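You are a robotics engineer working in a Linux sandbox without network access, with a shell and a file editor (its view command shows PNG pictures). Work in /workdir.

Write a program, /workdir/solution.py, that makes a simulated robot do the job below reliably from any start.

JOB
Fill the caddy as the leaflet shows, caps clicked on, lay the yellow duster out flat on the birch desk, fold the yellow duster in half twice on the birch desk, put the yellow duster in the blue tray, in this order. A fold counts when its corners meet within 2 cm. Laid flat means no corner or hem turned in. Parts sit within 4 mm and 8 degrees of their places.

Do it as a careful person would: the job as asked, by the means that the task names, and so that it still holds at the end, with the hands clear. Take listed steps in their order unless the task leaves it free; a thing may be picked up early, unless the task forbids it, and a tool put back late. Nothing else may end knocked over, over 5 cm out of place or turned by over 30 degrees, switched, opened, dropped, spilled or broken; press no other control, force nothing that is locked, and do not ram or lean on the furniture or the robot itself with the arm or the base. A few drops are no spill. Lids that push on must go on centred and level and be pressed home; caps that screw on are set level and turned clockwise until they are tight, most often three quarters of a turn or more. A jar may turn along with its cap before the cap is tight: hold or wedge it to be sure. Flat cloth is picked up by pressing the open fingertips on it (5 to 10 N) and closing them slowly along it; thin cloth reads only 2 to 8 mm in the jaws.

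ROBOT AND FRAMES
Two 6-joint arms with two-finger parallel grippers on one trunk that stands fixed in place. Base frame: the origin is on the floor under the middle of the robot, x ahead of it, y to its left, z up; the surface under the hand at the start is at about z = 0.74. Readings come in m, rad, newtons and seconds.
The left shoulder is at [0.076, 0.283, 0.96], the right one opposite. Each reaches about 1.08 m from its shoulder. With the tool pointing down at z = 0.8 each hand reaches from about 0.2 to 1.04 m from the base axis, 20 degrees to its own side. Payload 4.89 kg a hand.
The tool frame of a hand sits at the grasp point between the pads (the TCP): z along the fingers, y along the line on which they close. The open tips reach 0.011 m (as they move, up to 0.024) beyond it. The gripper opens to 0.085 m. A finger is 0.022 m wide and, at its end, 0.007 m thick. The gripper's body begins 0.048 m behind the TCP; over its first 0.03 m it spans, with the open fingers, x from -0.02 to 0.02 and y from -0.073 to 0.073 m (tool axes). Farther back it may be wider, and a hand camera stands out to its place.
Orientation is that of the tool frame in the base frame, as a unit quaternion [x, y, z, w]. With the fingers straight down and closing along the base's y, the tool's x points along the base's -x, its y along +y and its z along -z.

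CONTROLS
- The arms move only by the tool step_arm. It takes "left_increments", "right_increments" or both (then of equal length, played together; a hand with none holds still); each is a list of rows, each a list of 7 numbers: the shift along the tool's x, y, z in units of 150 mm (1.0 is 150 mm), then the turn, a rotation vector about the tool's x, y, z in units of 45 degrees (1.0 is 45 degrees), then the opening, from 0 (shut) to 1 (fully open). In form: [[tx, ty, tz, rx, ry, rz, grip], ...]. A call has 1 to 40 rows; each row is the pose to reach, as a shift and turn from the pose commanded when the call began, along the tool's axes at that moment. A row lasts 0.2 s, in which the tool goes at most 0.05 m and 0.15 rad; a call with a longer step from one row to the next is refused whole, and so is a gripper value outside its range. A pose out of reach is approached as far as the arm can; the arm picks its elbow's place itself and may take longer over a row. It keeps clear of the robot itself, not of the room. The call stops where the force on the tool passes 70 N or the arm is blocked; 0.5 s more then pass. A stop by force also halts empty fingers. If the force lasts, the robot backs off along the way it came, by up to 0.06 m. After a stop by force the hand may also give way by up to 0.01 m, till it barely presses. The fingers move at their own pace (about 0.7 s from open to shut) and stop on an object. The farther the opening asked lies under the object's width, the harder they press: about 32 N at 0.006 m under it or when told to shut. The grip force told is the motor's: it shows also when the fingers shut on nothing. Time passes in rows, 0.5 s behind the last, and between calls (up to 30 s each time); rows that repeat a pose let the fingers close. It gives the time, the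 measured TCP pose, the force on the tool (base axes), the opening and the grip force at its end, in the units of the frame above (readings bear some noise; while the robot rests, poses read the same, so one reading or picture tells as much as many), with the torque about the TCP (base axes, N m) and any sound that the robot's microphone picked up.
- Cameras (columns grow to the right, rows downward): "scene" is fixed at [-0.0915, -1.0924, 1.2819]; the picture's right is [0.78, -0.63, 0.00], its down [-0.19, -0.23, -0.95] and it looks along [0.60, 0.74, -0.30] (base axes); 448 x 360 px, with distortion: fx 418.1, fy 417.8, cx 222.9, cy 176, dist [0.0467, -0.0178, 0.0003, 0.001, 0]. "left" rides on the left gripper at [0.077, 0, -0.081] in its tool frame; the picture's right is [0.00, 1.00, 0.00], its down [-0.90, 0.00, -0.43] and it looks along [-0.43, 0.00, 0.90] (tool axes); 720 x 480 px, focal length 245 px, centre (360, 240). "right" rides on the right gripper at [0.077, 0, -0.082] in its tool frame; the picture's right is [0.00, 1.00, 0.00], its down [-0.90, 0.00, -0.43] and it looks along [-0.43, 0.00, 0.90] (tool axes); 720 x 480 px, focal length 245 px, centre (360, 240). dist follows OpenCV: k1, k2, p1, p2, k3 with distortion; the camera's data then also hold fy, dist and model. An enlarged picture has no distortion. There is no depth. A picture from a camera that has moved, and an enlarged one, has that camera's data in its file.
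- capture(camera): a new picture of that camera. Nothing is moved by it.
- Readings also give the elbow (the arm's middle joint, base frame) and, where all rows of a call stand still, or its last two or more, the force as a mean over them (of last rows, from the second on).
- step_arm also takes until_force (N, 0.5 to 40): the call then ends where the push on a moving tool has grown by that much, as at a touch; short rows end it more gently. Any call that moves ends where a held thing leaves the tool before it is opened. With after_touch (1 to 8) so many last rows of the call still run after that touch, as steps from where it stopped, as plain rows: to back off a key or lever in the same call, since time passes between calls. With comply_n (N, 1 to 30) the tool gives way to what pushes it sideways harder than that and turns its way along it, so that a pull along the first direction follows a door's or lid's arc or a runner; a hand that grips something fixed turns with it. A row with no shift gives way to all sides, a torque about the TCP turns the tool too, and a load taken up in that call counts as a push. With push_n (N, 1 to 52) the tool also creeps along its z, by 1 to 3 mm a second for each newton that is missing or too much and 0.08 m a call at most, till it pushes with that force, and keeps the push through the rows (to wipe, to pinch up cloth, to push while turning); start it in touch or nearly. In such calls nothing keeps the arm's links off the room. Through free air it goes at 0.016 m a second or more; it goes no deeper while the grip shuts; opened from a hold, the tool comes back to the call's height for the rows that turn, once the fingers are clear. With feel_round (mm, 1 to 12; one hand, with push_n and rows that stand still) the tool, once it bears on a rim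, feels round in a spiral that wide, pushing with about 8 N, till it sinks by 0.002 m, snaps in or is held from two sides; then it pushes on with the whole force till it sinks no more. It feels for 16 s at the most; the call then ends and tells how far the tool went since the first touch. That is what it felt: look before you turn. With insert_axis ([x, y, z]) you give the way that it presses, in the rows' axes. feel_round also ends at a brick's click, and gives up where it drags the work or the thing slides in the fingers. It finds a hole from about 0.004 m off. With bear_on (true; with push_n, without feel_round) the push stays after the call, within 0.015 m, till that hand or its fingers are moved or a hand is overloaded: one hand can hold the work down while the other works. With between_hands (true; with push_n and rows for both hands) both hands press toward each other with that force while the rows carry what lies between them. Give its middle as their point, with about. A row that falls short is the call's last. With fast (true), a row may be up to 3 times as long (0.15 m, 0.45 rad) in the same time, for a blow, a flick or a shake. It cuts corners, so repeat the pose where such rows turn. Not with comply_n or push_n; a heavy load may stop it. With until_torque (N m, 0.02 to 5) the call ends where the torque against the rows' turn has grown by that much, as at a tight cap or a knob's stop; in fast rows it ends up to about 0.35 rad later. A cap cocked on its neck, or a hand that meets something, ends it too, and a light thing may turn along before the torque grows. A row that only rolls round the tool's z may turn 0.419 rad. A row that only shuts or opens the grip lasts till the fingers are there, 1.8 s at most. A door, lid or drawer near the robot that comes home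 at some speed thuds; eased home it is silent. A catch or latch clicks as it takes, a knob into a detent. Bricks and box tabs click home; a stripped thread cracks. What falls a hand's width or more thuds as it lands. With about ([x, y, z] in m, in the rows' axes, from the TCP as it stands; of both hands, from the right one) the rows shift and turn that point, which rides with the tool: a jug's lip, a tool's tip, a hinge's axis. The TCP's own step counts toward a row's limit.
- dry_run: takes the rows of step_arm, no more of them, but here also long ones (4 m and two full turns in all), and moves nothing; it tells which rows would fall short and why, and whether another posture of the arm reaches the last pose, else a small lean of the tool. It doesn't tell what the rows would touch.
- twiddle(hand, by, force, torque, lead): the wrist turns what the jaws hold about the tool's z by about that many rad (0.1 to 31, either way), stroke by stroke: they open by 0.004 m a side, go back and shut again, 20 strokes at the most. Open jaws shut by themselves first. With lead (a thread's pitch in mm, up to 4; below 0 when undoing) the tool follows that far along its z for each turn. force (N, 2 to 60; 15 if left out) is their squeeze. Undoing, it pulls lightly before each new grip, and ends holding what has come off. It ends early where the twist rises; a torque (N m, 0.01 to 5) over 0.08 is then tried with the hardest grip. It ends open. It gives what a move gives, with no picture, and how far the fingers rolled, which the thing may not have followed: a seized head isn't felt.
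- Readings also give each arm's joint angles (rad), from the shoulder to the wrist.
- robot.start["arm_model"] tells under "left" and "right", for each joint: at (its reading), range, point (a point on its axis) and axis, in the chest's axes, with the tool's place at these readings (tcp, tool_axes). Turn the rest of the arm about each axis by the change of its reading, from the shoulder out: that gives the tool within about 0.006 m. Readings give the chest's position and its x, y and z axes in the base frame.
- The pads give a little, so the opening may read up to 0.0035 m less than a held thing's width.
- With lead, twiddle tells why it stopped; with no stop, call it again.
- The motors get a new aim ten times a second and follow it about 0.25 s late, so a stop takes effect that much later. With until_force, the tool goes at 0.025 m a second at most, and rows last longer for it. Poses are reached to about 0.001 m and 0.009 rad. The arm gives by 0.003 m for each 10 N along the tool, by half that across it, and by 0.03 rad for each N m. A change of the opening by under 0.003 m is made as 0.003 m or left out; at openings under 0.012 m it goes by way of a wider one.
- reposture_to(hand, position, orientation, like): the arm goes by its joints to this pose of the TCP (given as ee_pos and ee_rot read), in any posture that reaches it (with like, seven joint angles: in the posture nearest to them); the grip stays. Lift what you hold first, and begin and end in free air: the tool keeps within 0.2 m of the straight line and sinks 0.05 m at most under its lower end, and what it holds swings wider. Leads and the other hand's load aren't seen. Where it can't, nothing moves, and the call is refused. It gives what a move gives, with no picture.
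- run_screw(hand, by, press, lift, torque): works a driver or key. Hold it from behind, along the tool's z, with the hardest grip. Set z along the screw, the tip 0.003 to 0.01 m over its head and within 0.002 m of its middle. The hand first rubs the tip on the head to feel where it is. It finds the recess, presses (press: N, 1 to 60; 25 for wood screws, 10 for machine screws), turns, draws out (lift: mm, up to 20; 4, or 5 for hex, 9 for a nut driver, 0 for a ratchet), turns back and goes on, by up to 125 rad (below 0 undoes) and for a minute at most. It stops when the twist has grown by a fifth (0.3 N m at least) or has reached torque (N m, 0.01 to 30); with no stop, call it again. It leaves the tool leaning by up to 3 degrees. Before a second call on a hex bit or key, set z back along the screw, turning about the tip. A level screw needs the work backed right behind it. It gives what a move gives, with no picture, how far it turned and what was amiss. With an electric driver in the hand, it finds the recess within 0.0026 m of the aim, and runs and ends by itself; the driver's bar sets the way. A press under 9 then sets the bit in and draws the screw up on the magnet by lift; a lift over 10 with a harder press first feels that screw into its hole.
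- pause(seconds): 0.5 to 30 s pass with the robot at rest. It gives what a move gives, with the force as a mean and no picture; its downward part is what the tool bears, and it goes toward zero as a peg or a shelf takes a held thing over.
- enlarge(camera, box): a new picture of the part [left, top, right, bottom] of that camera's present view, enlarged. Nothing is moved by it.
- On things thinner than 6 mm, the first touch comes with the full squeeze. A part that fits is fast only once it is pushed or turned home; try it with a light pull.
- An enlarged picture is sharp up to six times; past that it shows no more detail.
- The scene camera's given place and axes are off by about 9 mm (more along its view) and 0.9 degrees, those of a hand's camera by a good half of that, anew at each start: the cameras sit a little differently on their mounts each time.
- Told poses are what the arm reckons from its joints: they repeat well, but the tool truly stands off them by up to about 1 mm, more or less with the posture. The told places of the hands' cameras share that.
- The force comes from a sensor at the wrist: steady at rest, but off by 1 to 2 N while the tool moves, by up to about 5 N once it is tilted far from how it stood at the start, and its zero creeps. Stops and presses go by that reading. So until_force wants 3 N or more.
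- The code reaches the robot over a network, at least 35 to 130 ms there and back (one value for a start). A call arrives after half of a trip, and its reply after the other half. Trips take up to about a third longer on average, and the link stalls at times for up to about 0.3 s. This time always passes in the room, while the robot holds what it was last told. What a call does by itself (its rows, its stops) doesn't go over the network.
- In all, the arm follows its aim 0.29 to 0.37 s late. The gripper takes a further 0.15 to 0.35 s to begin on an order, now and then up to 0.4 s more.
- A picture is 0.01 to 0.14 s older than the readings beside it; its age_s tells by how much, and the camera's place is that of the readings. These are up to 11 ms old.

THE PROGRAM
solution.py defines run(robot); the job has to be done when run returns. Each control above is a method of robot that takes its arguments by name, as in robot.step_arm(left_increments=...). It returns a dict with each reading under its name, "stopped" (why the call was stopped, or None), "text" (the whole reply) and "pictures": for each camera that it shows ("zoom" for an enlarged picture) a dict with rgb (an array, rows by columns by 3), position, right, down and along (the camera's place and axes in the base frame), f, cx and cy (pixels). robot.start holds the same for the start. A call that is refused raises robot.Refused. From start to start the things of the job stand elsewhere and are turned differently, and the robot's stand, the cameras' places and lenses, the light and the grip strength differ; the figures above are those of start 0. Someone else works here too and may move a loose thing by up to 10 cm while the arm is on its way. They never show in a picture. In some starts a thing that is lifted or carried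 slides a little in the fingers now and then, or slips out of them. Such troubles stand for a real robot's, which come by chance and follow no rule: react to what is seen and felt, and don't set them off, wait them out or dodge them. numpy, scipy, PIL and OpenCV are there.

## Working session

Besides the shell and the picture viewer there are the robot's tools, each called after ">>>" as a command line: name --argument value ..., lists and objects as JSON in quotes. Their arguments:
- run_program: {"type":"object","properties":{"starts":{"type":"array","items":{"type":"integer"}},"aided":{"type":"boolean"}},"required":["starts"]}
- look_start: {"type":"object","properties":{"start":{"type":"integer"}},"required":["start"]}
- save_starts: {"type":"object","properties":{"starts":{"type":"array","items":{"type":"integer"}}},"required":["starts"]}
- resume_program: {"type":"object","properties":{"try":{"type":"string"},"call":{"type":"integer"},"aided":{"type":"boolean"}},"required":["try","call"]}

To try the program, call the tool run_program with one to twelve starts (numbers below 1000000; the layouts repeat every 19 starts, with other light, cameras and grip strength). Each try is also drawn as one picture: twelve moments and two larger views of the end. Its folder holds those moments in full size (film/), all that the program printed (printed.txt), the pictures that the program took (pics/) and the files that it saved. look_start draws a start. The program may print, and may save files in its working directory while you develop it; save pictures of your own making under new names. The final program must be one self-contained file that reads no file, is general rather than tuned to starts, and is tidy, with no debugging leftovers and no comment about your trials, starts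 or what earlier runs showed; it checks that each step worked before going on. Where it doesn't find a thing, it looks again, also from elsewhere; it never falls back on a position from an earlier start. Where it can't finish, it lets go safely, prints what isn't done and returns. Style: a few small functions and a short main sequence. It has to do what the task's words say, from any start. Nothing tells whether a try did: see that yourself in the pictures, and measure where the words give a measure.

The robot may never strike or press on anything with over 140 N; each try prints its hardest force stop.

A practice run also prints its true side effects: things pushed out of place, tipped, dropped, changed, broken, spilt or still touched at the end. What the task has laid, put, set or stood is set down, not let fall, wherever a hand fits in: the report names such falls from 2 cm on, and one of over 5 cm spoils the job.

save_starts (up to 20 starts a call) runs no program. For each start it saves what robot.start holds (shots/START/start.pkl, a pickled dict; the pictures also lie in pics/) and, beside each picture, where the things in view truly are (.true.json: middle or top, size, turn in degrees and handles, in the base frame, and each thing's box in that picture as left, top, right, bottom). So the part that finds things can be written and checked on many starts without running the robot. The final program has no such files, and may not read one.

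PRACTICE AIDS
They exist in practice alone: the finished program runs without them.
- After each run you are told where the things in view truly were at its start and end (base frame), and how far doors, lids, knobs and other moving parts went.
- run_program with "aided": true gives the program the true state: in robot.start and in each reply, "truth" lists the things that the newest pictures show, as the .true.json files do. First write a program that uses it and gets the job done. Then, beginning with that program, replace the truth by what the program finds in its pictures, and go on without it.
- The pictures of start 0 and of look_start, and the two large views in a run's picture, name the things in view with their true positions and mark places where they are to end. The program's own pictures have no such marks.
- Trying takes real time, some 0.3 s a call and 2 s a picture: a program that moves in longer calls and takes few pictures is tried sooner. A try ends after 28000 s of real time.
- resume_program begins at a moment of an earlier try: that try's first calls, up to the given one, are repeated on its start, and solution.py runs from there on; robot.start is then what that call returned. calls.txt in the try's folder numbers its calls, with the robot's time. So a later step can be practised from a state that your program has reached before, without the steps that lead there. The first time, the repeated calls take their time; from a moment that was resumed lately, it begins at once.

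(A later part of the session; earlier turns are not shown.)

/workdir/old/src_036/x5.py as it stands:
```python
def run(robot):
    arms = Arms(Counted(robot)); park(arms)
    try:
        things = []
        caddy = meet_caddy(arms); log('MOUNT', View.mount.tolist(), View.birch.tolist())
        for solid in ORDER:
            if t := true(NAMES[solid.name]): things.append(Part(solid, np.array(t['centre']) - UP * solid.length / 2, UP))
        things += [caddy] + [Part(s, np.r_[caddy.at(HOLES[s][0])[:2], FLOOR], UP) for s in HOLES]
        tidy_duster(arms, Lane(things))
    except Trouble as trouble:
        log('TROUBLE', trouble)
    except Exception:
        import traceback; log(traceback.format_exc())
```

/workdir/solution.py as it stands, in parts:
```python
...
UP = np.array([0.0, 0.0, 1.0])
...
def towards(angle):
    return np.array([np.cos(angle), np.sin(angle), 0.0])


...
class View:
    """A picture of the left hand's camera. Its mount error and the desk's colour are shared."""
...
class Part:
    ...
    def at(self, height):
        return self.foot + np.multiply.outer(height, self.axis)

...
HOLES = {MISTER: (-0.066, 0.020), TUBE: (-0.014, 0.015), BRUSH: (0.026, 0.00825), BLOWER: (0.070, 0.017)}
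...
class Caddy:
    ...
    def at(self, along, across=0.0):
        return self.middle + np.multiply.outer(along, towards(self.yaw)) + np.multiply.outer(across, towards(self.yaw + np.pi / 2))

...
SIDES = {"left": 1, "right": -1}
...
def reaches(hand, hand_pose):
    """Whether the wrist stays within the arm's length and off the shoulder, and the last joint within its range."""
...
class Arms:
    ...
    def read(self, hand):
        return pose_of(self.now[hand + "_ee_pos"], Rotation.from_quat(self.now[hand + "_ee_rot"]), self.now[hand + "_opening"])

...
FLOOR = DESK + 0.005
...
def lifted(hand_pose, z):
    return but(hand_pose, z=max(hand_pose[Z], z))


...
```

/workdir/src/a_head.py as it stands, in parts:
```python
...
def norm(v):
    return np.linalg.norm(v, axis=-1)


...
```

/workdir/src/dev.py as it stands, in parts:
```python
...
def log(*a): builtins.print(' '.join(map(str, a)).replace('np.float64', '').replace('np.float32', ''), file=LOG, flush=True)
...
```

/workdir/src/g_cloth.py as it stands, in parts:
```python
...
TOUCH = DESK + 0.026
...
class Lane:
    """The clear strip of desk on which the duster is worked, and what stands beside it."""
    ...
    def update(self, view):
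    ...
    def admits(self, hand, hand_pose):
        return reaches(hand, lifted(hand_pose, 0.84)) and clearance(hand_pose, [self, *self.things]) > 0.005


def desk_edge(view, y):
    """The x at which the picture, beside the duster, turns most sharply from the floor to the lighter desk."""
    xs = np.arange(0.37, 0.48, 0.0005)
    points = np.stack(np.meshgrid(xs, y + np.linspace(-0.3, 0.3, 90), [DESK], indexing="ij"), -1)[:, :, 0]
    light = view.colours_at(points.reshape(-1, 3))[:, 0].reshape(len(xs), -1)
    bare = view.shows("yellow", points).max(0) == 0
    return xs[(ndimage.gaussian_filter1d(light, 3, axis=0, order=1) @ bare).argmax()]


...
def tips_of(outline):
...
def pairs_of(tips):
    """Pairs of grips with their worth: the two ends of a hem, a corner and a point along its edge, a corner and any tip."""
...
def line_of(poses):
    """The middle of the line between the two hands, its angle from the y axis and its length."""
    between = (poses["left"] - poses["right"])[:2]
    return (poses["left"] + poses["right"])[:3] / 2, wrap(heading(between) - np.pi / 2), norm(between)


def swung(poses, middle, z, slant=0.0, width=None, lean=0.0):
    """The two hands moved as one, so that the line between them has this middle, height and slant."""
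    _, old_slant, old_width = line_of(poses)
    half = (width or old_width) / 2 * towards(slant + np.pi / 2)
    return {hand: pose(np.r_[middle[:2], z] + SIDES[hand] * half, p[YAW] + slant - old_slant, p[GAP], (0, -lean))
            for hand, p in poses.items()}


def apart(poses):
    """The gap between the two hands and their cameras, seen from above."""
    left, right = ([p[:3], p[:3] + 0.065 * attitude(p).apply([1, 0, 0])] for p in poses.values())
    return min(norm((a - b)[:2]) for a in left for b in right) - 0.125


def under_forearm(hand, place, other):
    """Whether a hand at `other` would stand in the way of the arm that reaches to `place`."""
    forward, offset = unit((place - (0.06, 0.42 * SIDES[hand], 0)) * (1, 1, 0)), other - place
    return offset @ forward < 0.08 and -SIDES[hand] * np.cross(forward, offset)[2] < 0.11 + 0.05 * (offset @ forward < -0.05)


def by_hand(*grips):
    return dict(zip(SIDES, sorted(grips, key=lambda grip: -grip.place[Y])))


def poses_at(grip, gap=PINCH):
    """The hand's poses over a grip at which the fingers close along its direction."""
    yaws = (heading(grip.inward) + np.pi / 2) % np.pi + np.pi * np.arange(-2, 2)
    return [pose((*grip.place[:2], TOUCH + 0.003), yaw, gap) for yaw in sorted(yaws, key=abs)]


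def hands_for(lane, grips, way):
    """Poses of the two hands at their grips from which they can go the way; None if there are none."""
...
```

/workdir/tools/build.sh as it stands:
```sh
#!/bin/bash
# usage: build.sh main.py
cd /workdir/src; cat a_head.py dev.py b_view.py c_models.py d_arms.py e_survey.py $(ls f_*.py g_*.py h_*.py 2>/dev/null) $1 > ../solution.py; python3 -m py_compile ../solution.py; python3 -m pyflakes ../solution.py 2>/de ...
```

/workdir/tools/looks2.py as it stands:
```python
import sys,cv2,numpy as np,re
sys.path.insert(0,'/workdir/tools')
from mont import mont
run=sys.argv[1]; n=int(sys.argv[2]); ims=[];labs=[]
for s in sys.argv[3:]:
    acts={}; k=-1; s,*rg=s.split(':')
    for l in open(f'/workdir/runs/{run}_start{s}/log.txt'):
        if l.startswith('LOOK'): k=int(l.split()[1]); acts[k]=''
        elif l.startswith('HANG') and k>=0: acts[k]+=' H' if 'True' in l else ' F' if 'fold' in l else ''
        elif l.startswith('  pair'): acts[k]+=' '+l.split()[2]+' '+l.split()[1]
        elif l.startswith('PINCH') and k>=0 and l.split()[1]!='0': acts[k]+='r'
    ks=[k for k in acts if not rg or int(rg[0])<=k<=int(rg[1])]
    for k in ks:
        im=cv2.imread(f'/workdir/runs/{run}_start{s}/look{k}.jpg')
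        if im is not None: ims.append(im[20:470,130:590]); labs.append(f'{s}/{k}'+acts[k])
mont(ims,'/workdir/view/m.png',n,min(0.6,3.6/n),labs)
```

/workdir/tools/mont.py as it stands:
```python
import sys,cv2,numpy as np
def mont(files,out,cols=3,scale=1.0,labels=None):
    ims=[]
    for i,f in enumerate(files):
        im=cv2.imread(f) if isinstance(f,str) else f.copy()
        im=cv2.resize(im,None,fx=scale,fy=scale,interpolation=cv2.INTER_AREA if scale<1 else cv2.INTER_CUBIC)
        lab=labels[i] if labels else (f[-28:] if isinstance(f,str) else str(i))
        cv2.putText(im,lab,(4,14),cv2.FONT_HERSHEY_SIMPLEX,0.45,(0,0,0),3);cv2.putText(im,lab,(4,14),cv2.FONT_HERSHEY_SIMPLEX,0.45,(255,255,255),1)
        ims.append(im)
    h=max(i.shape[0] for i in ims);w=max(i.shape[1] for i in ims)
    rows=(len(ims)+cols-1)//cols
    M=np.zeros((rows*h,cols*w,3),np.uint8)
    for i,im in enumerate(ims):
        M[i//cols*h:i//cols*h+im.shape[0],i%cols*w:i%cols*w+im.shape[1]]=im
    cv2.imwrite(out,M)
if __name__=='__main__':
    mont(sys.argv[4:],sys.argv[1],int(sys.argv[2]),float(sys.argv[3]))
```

View /workdir/view/m.png

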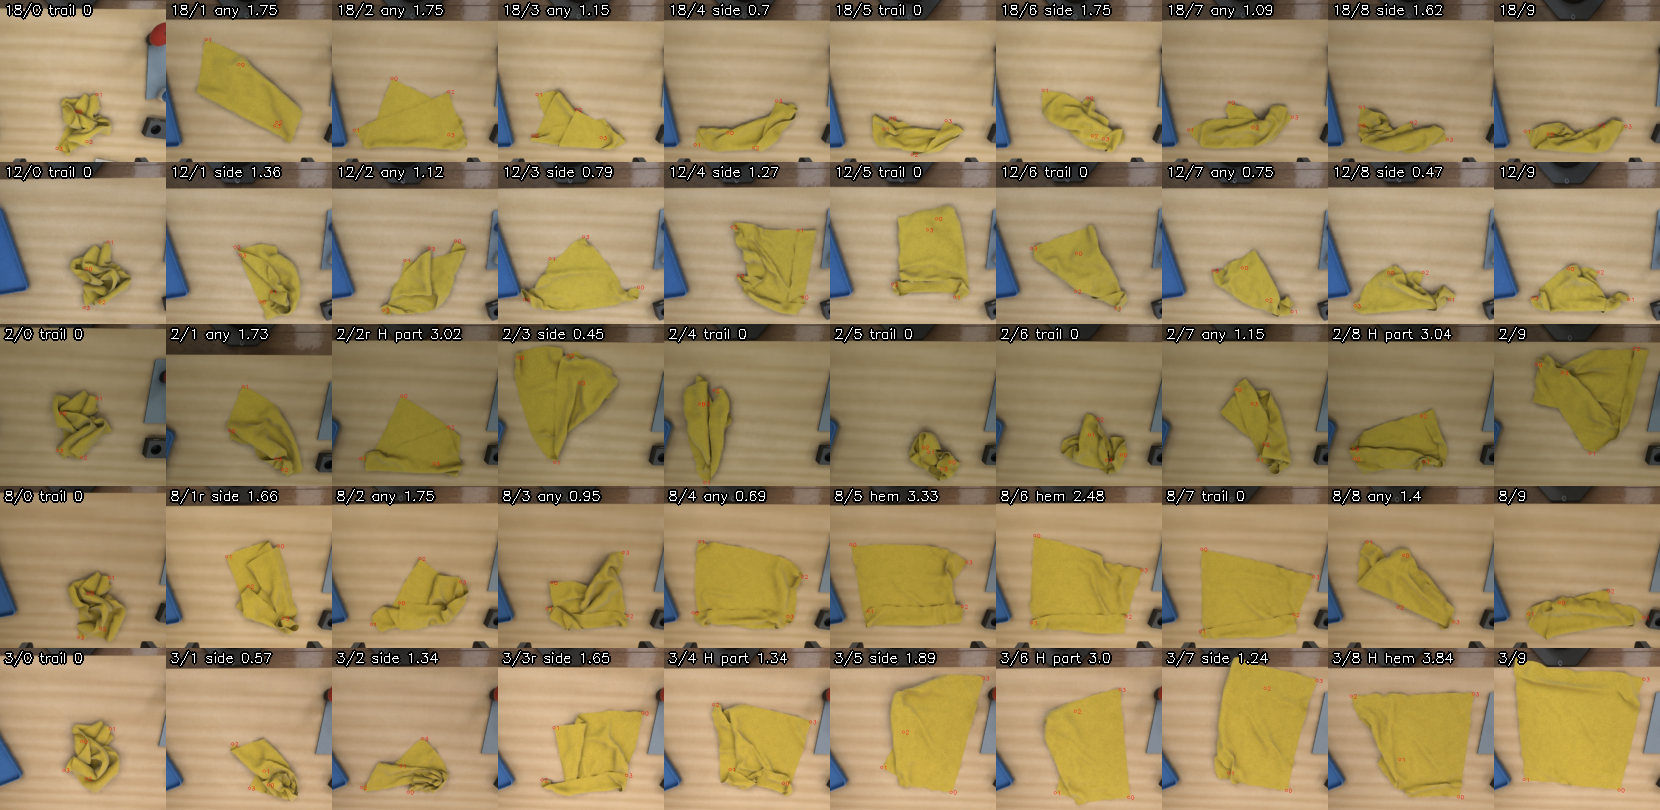

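```bash
cd /workdir; cat > tools/acts.py <<'EOF'
import re,glob,ast,sys,numpy as np,pickle
def load(runs):
    out=[]
    for run in runs:
        for d in sorted(glob.glob(f'/workdir/runs/{run}_start*')):
            seq=[]; cur=None
            for l in open(d+'/log.txt'):
                if l.startswith('LOOK'):
                    m=re.match(r'LOOK (\d+) call \d+ t ([\d.]+) (.*)',l); t=ast.literal_eval(m[3])
                    cur=dict(dir=d,k=int(m[1]),t=float(m[2]),open=t[0] if t else np.nan,C=np.array(t[2]) if t else None,kind=None,pinch=[],tips=[]); seq.append(cur)
                elif cur is None: continue
                elif l.startswith('  tips'):
                    cur['stale']=float(l.split()[1]); cur['tips']=ast.literal_eval(l.split(None,2)[2])
                elif l.startswith('PINCH'): cur['pinch'].append(ast.literal_eval(l.split(None,2)[2]))
                elif l.startswith('HANG'):
                    p=l.split(None,4); cur['home']=p[1]=='True'; cur['w0']=float(p[2]); cur['w1']=float(p[3]); cur['hang']=ast.literal_eval(p[4])
                elif l.startswith('  pair'):
                    p=l.split(None,3); cur['worth']=float(p[1]); cur['kind']=p[2]
                    cur['grips']=[np.array(ast.literal_eval(g)) for g in re.findall(r'\[[^\]]*\]',p[3])]
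            for i,c in enumerate(seq):
                c['next']=[s['open'] for s in seq[i+1:i+30]]; c['prev']=seq[i-1]['kind'] if i else None; c['after']=seq[i+1] if i+1<len(seq) else None
                if c['kind'] and c['next']: out.append(c)
    return out
def togo(c):
    for i,o in enumerate(c['next']):
        if o>=0.88: return i+1
    return np.nan if len(c['next'])<10 else 15
if __name__=='__main__':
    A=load(sys.argv[1:]); print(len(A))
    def row(tag,S):
        if len(S)<4: return
        g=np.array([togo(c) for c in S],float)
        print(f"{tag:44s} n={len(S):4d} open {np.mean([c['open'] for c in S]):.2f}->{np.mean([c['next'][0] for c in S]):.2f} togo {np.nanmean(np.minimum(g,15)):.1f}")
    for lo,hi in ((0,.35),(.35,.55),(.55,.75),(.75,.88)):
        print('--',lo,hi)
        for kind in ('trail','any','side','part','hem'):
            S=[c for c in A if lo<=c['open']<hi and c['kind']==kind]
            if kind=='trail':
                for t in (1,0): row(f'trail corner={t}',[c for c in S if (np.linalg.norm(c['C'][:,:2]-c['grips'][0],axis=1).min()<0.06)==t])
                continue
            for n in ((1,1),(1,0),(0,1),(0,0)):
                row(f'{kind} corners={n}',[c for c in S if tuple(int(np.linalg.norm(c['C'][:,:2]-g,axis=1).min()<0.062) for g in c['grips'])==n])
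EOF
python3 tools/acts.py 036 037 032
```

```text
1085
-- 0 0.35
trail corner=1                               n=  88 open 0.26->0.32 togo 8.4
trail corner=0                               n=  19 open 0.26->0.27 togo 8.6
any corners=(1, 1)                           n=  50 open 0.30->0.44 togo 6.9
any corners=(1, 0)                           n=  11 open 0.28->0.47 togo 4.3
any corners=(0, 1)                           n=   7 open 0.29->0.42 togo 9.7
side corners=(1, 1)                          n=  30 open 0.30->0.40 togo 8.2
side corners=(1, 0)                          n=  18 open 0.30->0.39 togo 7.5
part corners=(1, 1)                          n=   7 open 0.31->0.47 togo 6.5
-- 0.35 0.55
trail corner=1                               n=  38 open 0.41->0.35 togo 11.2
trail corner=0                               n=  11 open 0.42->0.32 togo 10.6
any corners=(1, 1)                           n=  71 open 0.42->0.53 togo 6.5
any corners=(1, 0)                           n=   8 open 0.43->0.43 togo 10.2
side corners=(1, 1)                          n=  33 open 0.41->0.44 togo 9.6
side corners=(1, 0)                          n=  26 open 0.44->0.45 togo 6.7
part corners=(1, 1)                          n=  38 open 0.47->0.70 togo 5.0
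part corners=(1, 0)                          n=  23 open 0.45->0.56 togo 6.2
hem corners=(1, 1)                           n=   6 open 0.49->0.69 togo 3.5
-- 0.55 0.75
trail corner=1                               n=  13 open 0.63->0.37 togo 6.9
any corners=(1, 1)                           n=  13 open 0.63->0.64 togo 6.1
side corners=(1, 1)                          n=  10 open 0.64->0.57 togo 6.0
side corners=(1, 0)                          n=  10 open 0.62->0.63 togo 8.2
part corners=(1, 1)                          n=  45 open 0.66->0.83 togo 3.2
part corners=(1, 0)                          n=  25 open 0.64->0.71 togo 5.7
hem corners=(1, 1)                           n=  21 open 0.69->0.87 togo 2.0
-- 0.75 0.88
trail corner=1                               n=  11 open 0.83->0.37 togo 9.3
any corners=(1, 1)                           n=  12 open 0.82->0.80 togo 4.8
side corners=(1, 0)                          n=   5 open 0.82->0.79 togo 4.6
part corners=(1, 1)                          n=  63 open 0.80->0.85 togo 4.4
part corners=(1, 0)                          n=  22 open 0.81->0.80 togo 4.5
hem corners=(1, 1)                           n=  29 open 0.81->0.91 togo 1.8
```

```bash
cd /workdir; grep -B6 -A5 "70 N\|passed" runs/037_start7/log.txt | cut -c1-260 | head -40; python3 tools/looks2.py 037 10 1:0:10 4:0:10 6:0:10 7:0:10 0:0:9
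```

```text
  #16 t=23.4 re=32 l n=8 aim=[0.768, 0.149, 0.89, 0.0, 0.0, -1.074, 0.05] d=[0.0, -1.3, -0.7] F=[0.1, -0.1, 0.3] op=0.0505 gf=0.1  
  #17 t=24.9 re=38 l n=4 aim=[0.768, 0.149, 0.795, 0.0, 0.0, -1.074, 0.05] d=[0.3, -1.5, -0.1] F=[0.0, -0.4, 0.7] op=0.0505 gf=0.1  
  #18 t=27.5 re=56 l n=8 aim=[0.768, 0.149, 0.76, 0.0, 0.0, -1.074, 0.05] d=[0.0, -0.2, 7.9] F=[-1.3, -0.1, 4.9] op=0.0412 gf=1.6  STOP stopped in row 8 (left hand): the force on the tool changed by as much
  #19 t=31.1 re=94 l n=14 aim=[0.746, 0.137, 0.772, -0.004, 0.0, -1.078, 0.0] d=[1.5, 0.7, -1.9] F=[1.7, 1.2, 7.9] op=0.0081 gf=27.9  
  #20 t=32.0 re=105 l n=1 aim=[0.748, 0.138, 0.776, 0.003, -0.011, -1.071, 0.0] d=[-1.9, -0.5, -3.9] F=[1.0, 0.5, 1.6] op=0.0075 gf=26.4  
PINCH 0 [('l', 0.0075, 26.4)]
  #21 t=34.5 re=133 l n=32 aim=[0.788, 0.206, 0.778, 0.0, 0.0, 0.0, 0.0] d=[-101.7, -123.5, 218.7] F=[0.0, 0.8, -0.8] op=0.0029 gf=14.3 ['stops so far: 1, the hardest at 70 N'] STOP stopped in row 10 (left hand): the force on the tool passed its limit 
  #22 t=36.4 re=146 l n=2 aim=[0.686, 0.083, 0.997, -0.104, -0.115, -0.782, 0.05] d=[0.0, 0.2, -0.3] F=[0.0, 0.7, -0.2] op=0.0505 gf=0.0 ['stops so far: 1, the hardest at 70 N'] 
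  #23 t=38.7 re=149 l n=7 aim=[0.636, 0.07, 1.14, 0.0, 0.0, 0.0, 0.085] d=[-0.4, -0.0, -0.2] F=[0.1, 0.5, 0.1] op=0.0853 gf=0.0 ['stops so far: 1, the hardest at 70 N'] 
  #23 t=38.7 re=149 r n=7 aim=[0.5, -0.33, 1.0, 0.0, 0.0, 0.0, 0.05] d=[-0.2, -0.3, -0.1] F=[0.8, -0.3, -0.7] op=0.0505 gf=0.1 ['stops so far: 1, the hardest at 70 N'] 
lane [0.575, 0.07, 0.74] 0.245 0.37
LOOK 1 call 24 t 38.7 (0.15, 0.809, [[0.704, 0.041, 0.741], [0.603, 0.112, 0.741], [0.725, 0.036, 0.748], [0.736, 0.004, 0.741]])
sheet [0.1234, 0.1673, 0.1049, 0.1807] [0.017, 0.019, 0.018, 0.002] 0.149 [[0.662, -0.055], [0.761, 0.019], [0.705, 0.176], [0.616, 0.12]]
  tips 1 [([0.605, 0.105], 70, (0.01)), ([0.674, -0.042], 88, (0.78)), ([0.726, -0.019], 118, (0.0)), ([0.75, 0.036], 144, (0.0)), ([0.733, 0.124], 130, (0.0)), ([0.689, 0.166], 84, (0.62))]
  pair 0 trail left [0.681, 0.007]
  #25 t=40.8 re=152 l n=6 aim=[0.681, 0.007, 0.89, 0.0, 0.0, -0.145, 0.05] d=[0.7, -1.0, 0.5] F=[0.1, 0.5, 0.4] op=0.0505 gf=0.0 ['stops so far: 1, the hardest at 70 N'] 
  #26 t=42.4 re=156 l n=4 aim=[0.681, 0.007, 0.795, 0.0, 0.0, -0.145, 0.05] d=[0.7, -0.0, -0.3] F=[0.2, 0.5, 0.5] op=0.0505 gf=0.0 ['stops so far: 1, the hardest at 70 N'] 
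  #27 t=44.7 re=171 l n=8 aim=[0.681, 0.007, 0.76, 0.0, 0.0, -0.145, 0.05] d=[0.8, -0.1, 11.3] F=[-0.4, 0.7, 4.1] op=0.0508 gf=0.9 ['stops so far: 1, the hardest at 70 N'] STOP stopped in row 8 (left hand): the force on the tool changed by as much
  #28 t=48.3 re=201 l n=14 aim=[0.686, 0.032, 0.775, 0.008, -0.003, -0.148, 0.0] d=[-0.1, -0.4, -2.5] F=[-1.9, -2.2, 9.0] op=0.0035 gf=28.6 ['stops so far: 1, the hardest at 70 N'] 
  #29 t=49.3 re=209 l n=1 aim=[0.686, 0.032, 0.779, -0.008, -0.003, -0.144, 0.0] d=[-0.3, 0.5, -3.1] F=[-0.7, 0.0, 2.7] op=0.0032 gf=29.1 ['stops so far: 1, the hardest at 70 N'] 
PINCH 0 [('l', 0.0032, 29.1)]
  #30 t=55.9 re=260 l n=29 aim=[0.707, 0.206, 0.778, 0.0, 0.0, 0.0, 0.0] d=[-0.4, 0.2, 0.1] F=[-0.5, -0.3, 1.3] op=0.0032 gf=28.6 ['stops so far: 1, the hardest at 70 N'] 
  #31 t=58.2 re=275 l n=4 aim=[0.707, 0.206, 0.89, 0.001, 0.0, 0.001, 0.05] d=[-0.9, 0.3, -0.3] F=[-0.6, 0.3, -0.1] op=0.0505 gf=0.1 ['stops so far: 1, the hardest at 70 N'] 
  #32 t=60.6 re=277 l n=8 aim=[0.555, 0.07, 1.14, 0.0, 0.0, 0.0, 0.085] d=[-0.5, -0.8, -0.3] F=[-0.1, 0.8, -0.2] op=0.0853 gf=0.1 ['stops so far: 1, the hardest at 70 N'] 
  #32 t=60.6 re=277 r n=8 aim=[0.5, -0.33, 1.0, 0.0, 0.0, 0.0, 0.05] d=[-0.2, -0.3, -0.2] F=[0.2, -0.4, -0.3] op=0.0505 gf=0.1 ['stops so far: 1, the hardest at 70 N'] 
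lane [0.655, 0.07, 0.74] 0.245 0.45
LOOK 2 call 33 t 60.6 (0.31, 0.788, [[0.558, -0.04, 0.75], [0.544, 0.139, 0.741], [0.738, 0.103, 0.763], [0.667, 0.035, 0.741]])
sheet [0.2789, 0.1819, 0.1643, 0.2492] [0.026, 0.027, 0.036, 0.001] 0.324 [[0.543, -0.06], [0.775, 0.095], [0.722, 0.269], [0.58, 0.187]]
  tips 0 [([0.537, 0.151], 81, (0.18)), ([0.56, -0.04], 88, (0.62)), ([0.712, 0.04], 129, (0.0)), ([0.744, 0.072], 133, (0.0)), ([0.769, 0.186], 115, (0.0)), ([0.698, 0.24], 132, (0.0))]
  #34 t=65.2 re=283 l n=18 aim=[0.597, 0.151, 0.89, 0.0, 0.0, -2.523, 0.05] d=[-0.2, 0.2, -0.2] F=[0.1, 0.2, 0.4] op=0.0505 gf=0.1 ['stops so far: 1, the hardest at 70 N'] 
  #34 t=65.2 re=283 r n=18 aim=[0.587, -0.008, 0.89, 0.0, 0.0, 2.464, 0.05] d=[0.9, -0.2, 0.4] F=[0.8, -0.5, -0.2] op=0.0505 gf=0.1 ['stops so far: 1, the hardest at 70 N'] 
  #35 t=66.7 re=285 l n=4 aim=[0.597, 0.151, 0.795, 0.0, 0.0, -2.523, 0.05] d=[0.1, -0.5, -0.3] F=[0.1, 0.1, 0.1] op=0.0505 gf=0.1 ['stops so far: 1, the hardest at 70 N'] 
  #35 t=66.7 re=285 r n=4 aim=[0.587, -0.008, 0.795, 0.0, 0.0, 2.464, 0.05] d=[0.7, 0.2, 0.3] F=[0.6, 0.3, 0.3] op=0.0499 gf=0.0 ['stops so far: 1, the hardest at 70 N'] 
  #36 t=69.3 re=295 l n=8 aim=[0.597, 0.151, 0.76, 0.0, 0.0, -2.523, 0.05] d=[0.3, -0.3, 4.2] F=[0.2, 0.6, 1.7] op=0.0505 gf=0.8 ['stops so far: 1, the hardest at 70 N'] STOP stopped in row 8 (left hand): the force on the tool changed by as much
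  #36 t=69.3 re=295 r n=8 aim=[0.587, -0.008, 0.76, 0.0, 0.0, 2.464, 0.05] d=[0.1, 0.5, 3.9] F=[0.7, -0.5, 1.5] op=0.0505 gf=0.3 ['stops so far: 1, the hardest at 70 N'] STOP stopped in row 8 (left hand): the force on the tool changed by as much
  #37 t=73.5 re=326 l n=14 aim=[0.612, 0.131, 0.768, 0.003, -0.001, -2.52, 0.0] d=[-0.9, 0.6, -1.8] F=[-1.4, 3.1, 9.2] op=0.0035 gf=7.3 ['stops so far: 1, the hardest at 70 N'] 
  #37 t=73.5 re=326 r n=14 aim=[0.602, 0.012, 0.768, 0.0, 0.0, 2.463, 0.0] d=[-0.8, -0.5, -1.6] F=[-0.7, -1.8, 9.4] op=0.0023 gf=10.7 ['stops so far: 1, the hardest at 70 N'] 
  #38 t=74.5 re=336 l n=1 aim=[0.611, 0.131, 0.772, 0.006, -0.004, -2.522, 0.0] d=[0.1, 0.0, -3.9] F=[-0.1, 1.0, 0.3] op=0.0035 gf=6.7 ['stops so far: 1, the hardest at 70 N'] 
  #38 t=74.5 re=336 r n=1 aim=[0.602, 0.012, 0.772, 0.002, -0.007, 2.467, 0.0] d=[-0.2, 0.1, -4.0] F=[0.8, 0.0, 0.3] op=0.0023 gf=10.0 ['stops so far: 1, the hardest at 70 N'] 
PINCH 0 [('l', 0.0035, 6.7), ('r', 0.0023, 10.0)]
```

View /workdir/view/m.png

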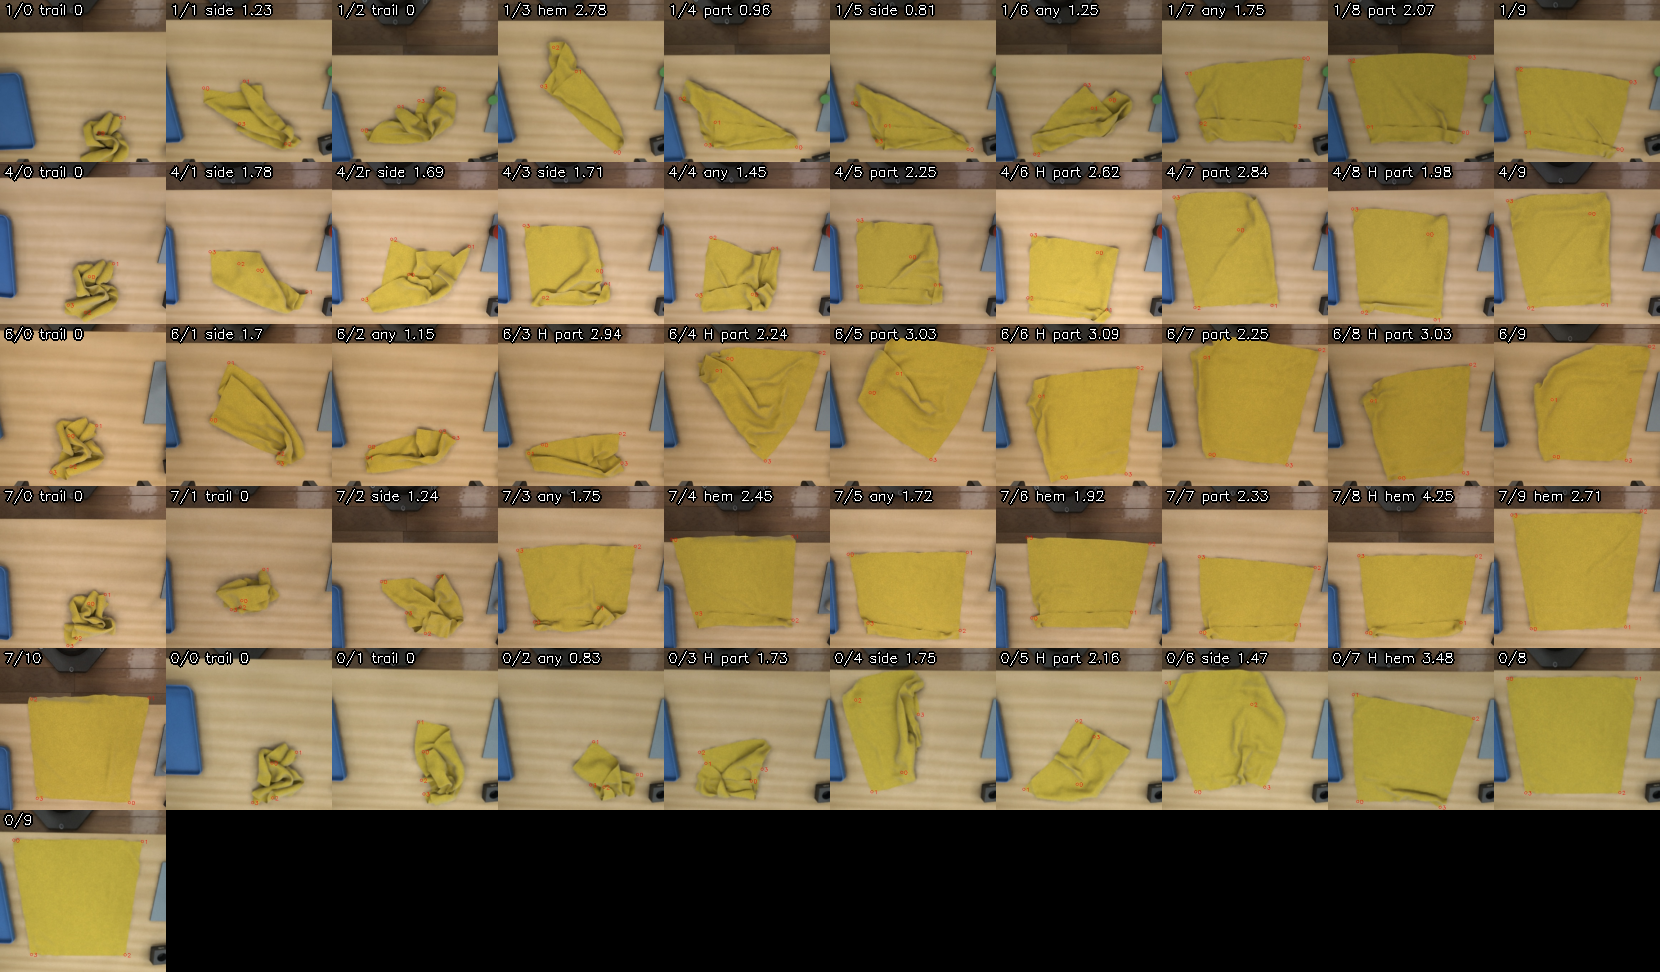

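```bash
cd /workdir; sed -i 's/bare = view.shows("yellow", points).max(0) == 0/bare = view.shows("yellow", points).max(0) < 1/' src/g_cloth.py; bash tools/build.sh x5.py; cat > tools/off.py <<'EOF'
import os,sys,re,ast,pickle,glob; os.chdir('/tmp')
sys.path.insert(0,'/workdir/tools')
exec(open('/workdir/solution.py').read())
from acts import load
LANES={}
def scene(c):
    d=c['dir']
    if d not in LANES:
        txt=open(d+'/log.txt').read()
        m=re.search(r'^MOUNT (\[.*?\]) (\[.*?\])(?: (\[.*?\]) (\S+))?',txt,re.M); birch=np.array(ast.literal_eval(m[2]))
        f=re.search(r'^FILLED \d+ \S+ (\[.*?\]) (\S+)',txt,re.M)
        cad=Caddy(np.array(ast.literal_eval(f[1])),float(f[2])) if f else Caddy(np.array(ast.literal_eval(m[3])),float(m[4]))
        LANES[d]=(birch,Lane([cad]+[Part(s,np.r_[cad.at(HOLES[s][0])[:2],FLOOR],UP) for s in HOLES]))
    View.birch,lane=LANES[d]; View.mount=np.zeros(6)
    o,t,rgb,eye,axes,ff,ce=pickle.load(open(f"{d}/o{c['k']}.pkl",'rb'))
    v=View.__new__(View); v.rgb=rgb.astype(np.float32); v.told_eye=eye; v.told_axes=axes; v.f=ff; v.centre=ce; v.masks={}
    lane.update(v)
    return lane,o,v
EOF
cat > /tmp/why.py <<'EOF'
exec(open('/workdir/tools/off.py').read())
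import collections,builtins
A=[c for c in load(['036','037']) if 0.45<c['open']<0.9][::3]
def why(lane,first,second,slack):
    grips = by_hand(first, second)
    normal = np.cross(grips["left"].place - grips["right"].place, UP)
    homeward = not slack and (first.inward + second.inward) @ normal > 0
    drawn, lean = towards(np.pi * homeward), 0.75 * homeward
    def way(poses):
        width = min(line_of(poses)[2], 0.32)
        middle = lane.middle + (0, np.sign((first.place - second.place)[Y]) * max(0, 0.275 - width) / 2, 0)
        return [swung(poses, middle + along * drawn, z, 0, width, lean * (z > 1)) for along, z in
                ((-0.195, 1.13), (-0.195, 1.09), (0.06, 0.82), (0.14, TOUCH + 0.024), (0.125, TOUCH + 0.002))]
    if hands_for(lane,grips,way): return 'ok'
    places = [grip.place for grip in grips.values()]
    if under_forearm("left", *places) or under_forearm("right", *places[::-1]): return 'forearm'
    ch=[[p for p in poses_at(grips[hand]) if lane.admits(hand, p)] for hand in SIDES]
    for hand,cc in zip(SIDES,ch):
        if not cc: return ('reach ' if not any(reaches(hand,lifted(p,0.84)) for p in poses_at(grips[hand])) else 'clear ')+hand
    ops=[dict(zip(SIDES,p)) for p in product(*ch)]
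    ops=[p for p in ops if apart(p)>0]
    if not ops: return 'apart'
    best=min(([ (i,h,'r' if not reaches(h,lifted(s[h],0.84)) else 'c') for i,s in enumerate(way(p)) for h in SIDES if not lane.admits(h,s[h])] for p in ops),key=len)
    return f'way {"H" if homeward else "O"} {best[0]}'
C=collections.Counter()
for c in A:
    lane,o,v=scene(c); tips=tips_of(o); P=sorted(pairs_of(tips),key=lambda p:-p[0])
    if not P: continue
    w,kind,f,s=P[0]
    C[(kind,why(lane,f,s,kind in('side','any')))]+=1
for k,n in sorted(C.items(),key=lambda x:-x[1]): print(n,k)
EOF
time python3 /tmp/why.py
```

```text
42 ('part', 'ok')
32 ('part', 'forearm')
12 ('hem', 'ok')
12 ('hem', 'forearm')
7 ('side', 'forearm')
6 ('side', 'ok')
5 ('hem', 'reach right')
2 ('hem', 'clear left')
2 ('any', 'ok')
1 ('any', 'forearm')
1 ('hem', 'clear right')
1 ('part', 'reach right')
1 ('part', 'clear left')
real	0m13.906s
user	0m11.352s
sys	0m0.532s
```

```bash
cd /workdir; for s in 0 11 14; do grep -A1 -E "^GAPS" runs/037_start$s/log.txt | grep -v "^--" | cut -c1-190 | head -16; echo; done
```

```text
GAPS 0.35 0.35 [347, 349, 349, 351, 492, 494] 1.0 0.75 [[0.416, -0.049, 0.741], [0.417, 0.298, 0.744], [0.766, 0.298, 0.741], [0.767, -0.051, 0.742]]
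sheet [0.3541, 0.3503, 0.3528, 0.355] [0.009, 0.007, 0.004, 0.004] 1.014 [[0.414, -0.055], [0.768, -0.053], [0.767, 0.297], [0.415, 0.3]]
GAPS 0.35 0.35 [345, 339, 347, 327, 476, 484] 0.95 0.749 [[0.393, -0.048, 0.712], [0.383, 0.297, 0.715], [0.722, 0.296, 0.741], [0.719, -0.051, 0.742]]
sheet [0.3254, 0.3479, 0.3268, 0.3548] [0.002, 0.005, 0.005, 0.004] 0.934 [[0.394, -0.052], [0.72, -0.052], [0.724, 0.296], [0.397, 0.302]]
GAPS 0.175 0.35 [345, 14, 349, 24, 349, 346] 0.51 0.76 [[0.702, -0.051, 0.757], [0.709, 0.294, 0.744], [0.723, 0.297, 0.741], [0.721, -0.052, 0.742]]
sheet [0.1758, 0.3518, 0.1776, 0.3619] [0.006, 0.008, 0.004, 0.002] 1.025 [[0.546, -0.06], [0.722, -0.056], [0.724, 0.295], [0.546, 0.302]]
GAPS 0.35 0.175 [303, 13, 300, 24, 306, 298] 0.47 0.774 [[0.491, 0.018, 0.755], [0.786, 0.09, 0.744], [0.791, 0.078, 0.741], [0.501, 0.0, 0.742]]
sheet [0.3134, 0.1773, 0.3663, 0.1717] [0.006, 0.001, 0.008, 0.013] 0.949 [[0.484, 0.013], [0.789, 0.084], [0.763, 0.259], [0.409, 0.167]]
GAPS 0.35 0.175 [342, 14, 344, 24, 345, 341] 0.51 0.756 [[0.405, 0.044, 0.756], [0.743, 0.096, 0.744], [0.748, 0.083, 0.741], [0.409, 0.024, 0.742]]
sheet [0.3511, 0.179, 0.3621, 0.1768] [0.007, 0.004, 0.001, 0.005] 1.032 [[0.4, 0.026], [0.747, 0.082], [0.722, 0.259], [0.364, 0.199]]
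GAPS 0.35 0.175 [352, 14, 351, 21, 356, 348] 0.5 0.756 [[0.373, 0.052, 0.738], [0.724, 0.081, 0.744], [0.729, 0.068, 0.741], [0.379, 0.033, 0.731]]
sheet [0.3483, 0.1786, 0.3388, 0.1789] [0.005, 0.004, 0.001, 0.003] 1.001 [[0.38, 0.031], [0.727, 0.066], [0.71, 0.243], [0.373, 0.21]]
GAPS 0.35 0.175 [347, 14, 347, 20, 351, 344] 0.49 0.756 [[0.374, 0.055, 0.726], [0.72, 0.077, 0.744], [0.725, 0.064, 0.741], [0.379, 0.035, 0.722]]
sheet [0.3319, 0.1782, 0.3309, 0.1807] [0.005, 0.005, 0.002, 0.003] 0.973 [[0.392, 0.032], [0.722, 0.061], [0.709, 0.239], [0.38, 0.213]]
GAPS 0.35 0.175 [347, 14, 348, 20, 351, 345] 0.49 0.756 [[0.374, 0.055, 0.726], [0.72, 0.077, 0.744], [0.725, 0.064, 0.741], [0.378, 0.035, 0.723]]
sheet [0.3344, 0.1782, 0.3255, 0.1813] [0.006, 0.005, 0.002, 0.001] 0.97 [[0.389, 0.032], [0.722, 0.061], [0.709, 0.239], [0.385, 0.214]]

GAPS 0.35 0.35 [349, 357, 352, 355, 502, 497] 0.99 0.749 [[0.449, 0.32, 0.741], [0.798, 0.32, 0.742], [0.802, -0.037, 0.741], [0.45, -0.035, 0.742]]
sheet [0.3541, 0.3539, 0.35, 0.3507] [0.003, 0.003, 0.0, 0.003] 1.012 [[0.447, -0.034], [0.801, -0.039], [0.799, 0.315], [0.449, 0.317]]
GAPS 0.35 0.35 [338, 355, 353, 354, 492, 497] 0.97 0.748 [[0.385, 0.299, 0.718], [0.723, 0.301, 0.742], [0.728, -0.054, 0.741], [0.375, -0.055, 0.731]]
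sheet [0.3478, 0.3509, 0.3217, 0.3516] [0.004, 0.003, 0.001, 0.002] 0.96 [[0.379, -0.055], [0.727, -0.055], [0.723, 0.296], [0.401, 0.296]]
GAPS 0.175 0.35 [7, 356, 13, 350, 350, 356] 0.49 0.767 [[0.722, 0.295, 0.747], [0.723, 0.301, 0.742], [0.728, -0.055, 0.741], [0.715, -0.055, 0.744]]
sheet [0.1788, 0.3577, 0.155, 0.3532] [0.003, 0.006, 0.002, 0.001] 0.972 [[0.55, -0.054], [0.729, -0.059], [0.724, 0.299], [0.569, 0.299]]
GAPS 0.35 0.175 [7, 351, 13, 346, 345, 352] 0.48 0.767 [[0.787, 0.07, 0.747], [0.793, 0.07, 0.742], [0.444, 0.026, 0.741], [0.442, 0.039, 0.744]]
sheet [0.3537, 0.1592, 0.3515, 0.1777] [0.003, 0.003, 0.002, 0.003] 0.972 [[0.442, 0.027], [0.793, 0.069], [0.773, 0.227], [0.422, 0.203]]
GAPS 0.35 0.175 [9, 351, 15, 348, 344, 356] 0.49 0.768 [[0.723, 0.048, 0.747], [0.731, 0.047, 0.742], [0.38, 0.029, 0.724], [0.375, 0.043, 0.728]]
sheet [0.3464, 0.1596, 0.3448, 0.177] [0.006, 0.002, 0.001, 0.004] 0.953 [[0.384, 0.03], [0.73, 0.046], [0.723, 0.206], [0.378, 0.207]]
GAPS 0.175 0.175 [8, 11, 13, 6, 6, 9] 0.25 0.778 [[0.724, 0.048, 0.746], [0.731, 0.047, 0.742], [0.722, 0.042, 0.747], [0.727, 0.054, 0.746]]
sheet [0.1775, 0.1741, 0.1721, 0.1768] [0.005, 0.006, 0.0, 0.005] 1.0 [[0.55, 0.035], [0.728, 0.04], [0.725, 0.214], [0.553, 0.211]]
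GAPS 0.175 0.175 [8, 11, 13, 7, 5, 9] 0.25 0.776 [[0.453, 0.047, 0.746], [0.452, 0.04, 0.742], [0.448, 0.05, 0.747], [0.46, 0.044, 0.746]]
sheet [0.1743, 0.1724, 0.1779, 0.1797] [0.006, 0.001, 0.003, 0.003] 1.01 [[0.447, 0.04], [0.621, 0.045], [0.624, 0.218], [0.446, 0.22]]
GAPS 0.175 0.175 [8, 12, 13, 7, 6, 10] 0.25 0.776 [[0.379, 0.032, 0.741], [0.378, 0.025, 0.736], [0.373, 0.035, 0.742], [0.385, 0.029, 0.743]]
sheet [0.1712, 0.1729, 0.1748, 0.1783] [0.007, 0.002, 0.003, 0.004] 0.993 [[0.374, 0.027], [0.545, 0.029], [0.546, 0.202], [0.371, 0.205]]

GAPS 0.35 0.35 [354, 353, 355, 349, 506, 491] 0.98 0.749 [[0.413, -0.111, 0.743], [0.767, -0.095, 0.746], [0.76, 0.258, 0.741], [0.405, 0.238, 0.742]]
sheet [0.3536, 0.3538, 0.3466, 0.3534] [0.0, 0.002, 0.002, 0.005] 1.01 [[0.415, -0.109], [0.768, -0.095], [0.757, 0.259], [0.41, 0.244]]
GAPS 0.35 0.35 [338, 353, 347, 349, 493, 487] 0.96 0.747 [[0.383, -0.104, 0.713], [0.72, -0.104, 0.746], [0.727, 0.249, 0.741], [0.38, 0.245, 0.721]]
sheet [0.3219, 0.3534, 0.3362, 0.3526] [0.001, 0.002, 0.001, 0.008] 0.948 [[0.399, -0.103], [0.721, -0.104], [0.724, 0.249], [0.388, 0.25]]
GAPS 0.175 0.35 [22, 352, 23, 350, 355, 348] 0.53 0.757 [[0.696, -0.106, 0.743], [0.718, -0.104, 0.747], [0.732, 0.248, 0.741], [0.709, 0.244, 0.745]]
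sheet [0.1799, 0.3515, 0.1823, 0.3627] [0.001, 0.002, 0.001, 0.004] 1.055 [[0.538, -0.105], [0.718, -0.105], [0.728, 0.247], [0.546, 0.258]]
GAPS 0.35 0.175 [21, 348, 24, 347, 353, 345] 0.52 0.756 [[0.435, -0.013, 0.744], [0.44, -0.034, 0.747], [0.788, -0.011, 0.741], [0.782, 0.012, 0.745]]
sheet [0.3486, 0.1837, 0.3594, 0.1839] [0.003, 0.001, 0.002, 0.003] 1.063 [[0.437, -0.034], [0.785, -0.007], [0.776, 0.176], [0.418, 0.149]]
GAPS 0.35 0.175 [21, 347, 23, 340, 346, 343] 0.52 0.756 [[0.383, -0.011, 0.72], [0.381, -0.032, 0.722], [0.728, -0.029, 0.741], [0.723, -0.006, 0.745]]
sheet [0.3279, 0.1835, 0.3599, 0.1856] [0.001, 0.001, 0.003, 0.004] 1.032 [[0.397, -0.032], [0.724, -0.026], [0.726, 0.158], [0.366, 0.151]]
GAPS 0.175 0.175 [23, 4, 24, 9, 27, 20] 0.27 0.761 [[0.721, -0.002, 0.747], [0.716, -0.025, 0.743], [0.718, -0.029, 0.741], [0.713, -0.005, 0.744]]
sheet [0.1744, 0.1827, 0.1827, 0.1903] [0.0, 0.004, 0.0, 0.004] 1.088 [[0.546, -0.03], [0.72, -0.025], [0.724, 0.158], [0.542, 0.16]]
GAPS 0.175 0.175 [22, 5, 23, 8, 26, 19] 0.27 0.761 [[0.463, -0.02, 0.747], [0.441, -0.015, 0.743], [0.437, -0.018, 0.741], [0.46, -0.013, 0.744]]
sheet [0.1836, 0.1816, 0.1909, 0.1764] [0.002, 0.001, 0.003, 0.0] 1.095 [[0.439, -0.019], [0.623, -0.019], [0.623, 0.163], [0.432, 0.157]]
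GAPS 0.175 0.175 [22, 22, 29, 8, 31, 18] 0.27 0.762 [[0.385, -0.03, 0.742], [0.367, -0.024, 0.73], [0.379, -0.026, 0.711], [0.383, -0.022, 0.74]]
sheet [0.1731, 0.1818, 0.1933, 0.1774] [0.007, 0.001, 0.004, 0.005] 1.068 [[0.371, -0.029], [0.544, -0.031], [0.548, 0.151], [0.354, 0.148]]
```

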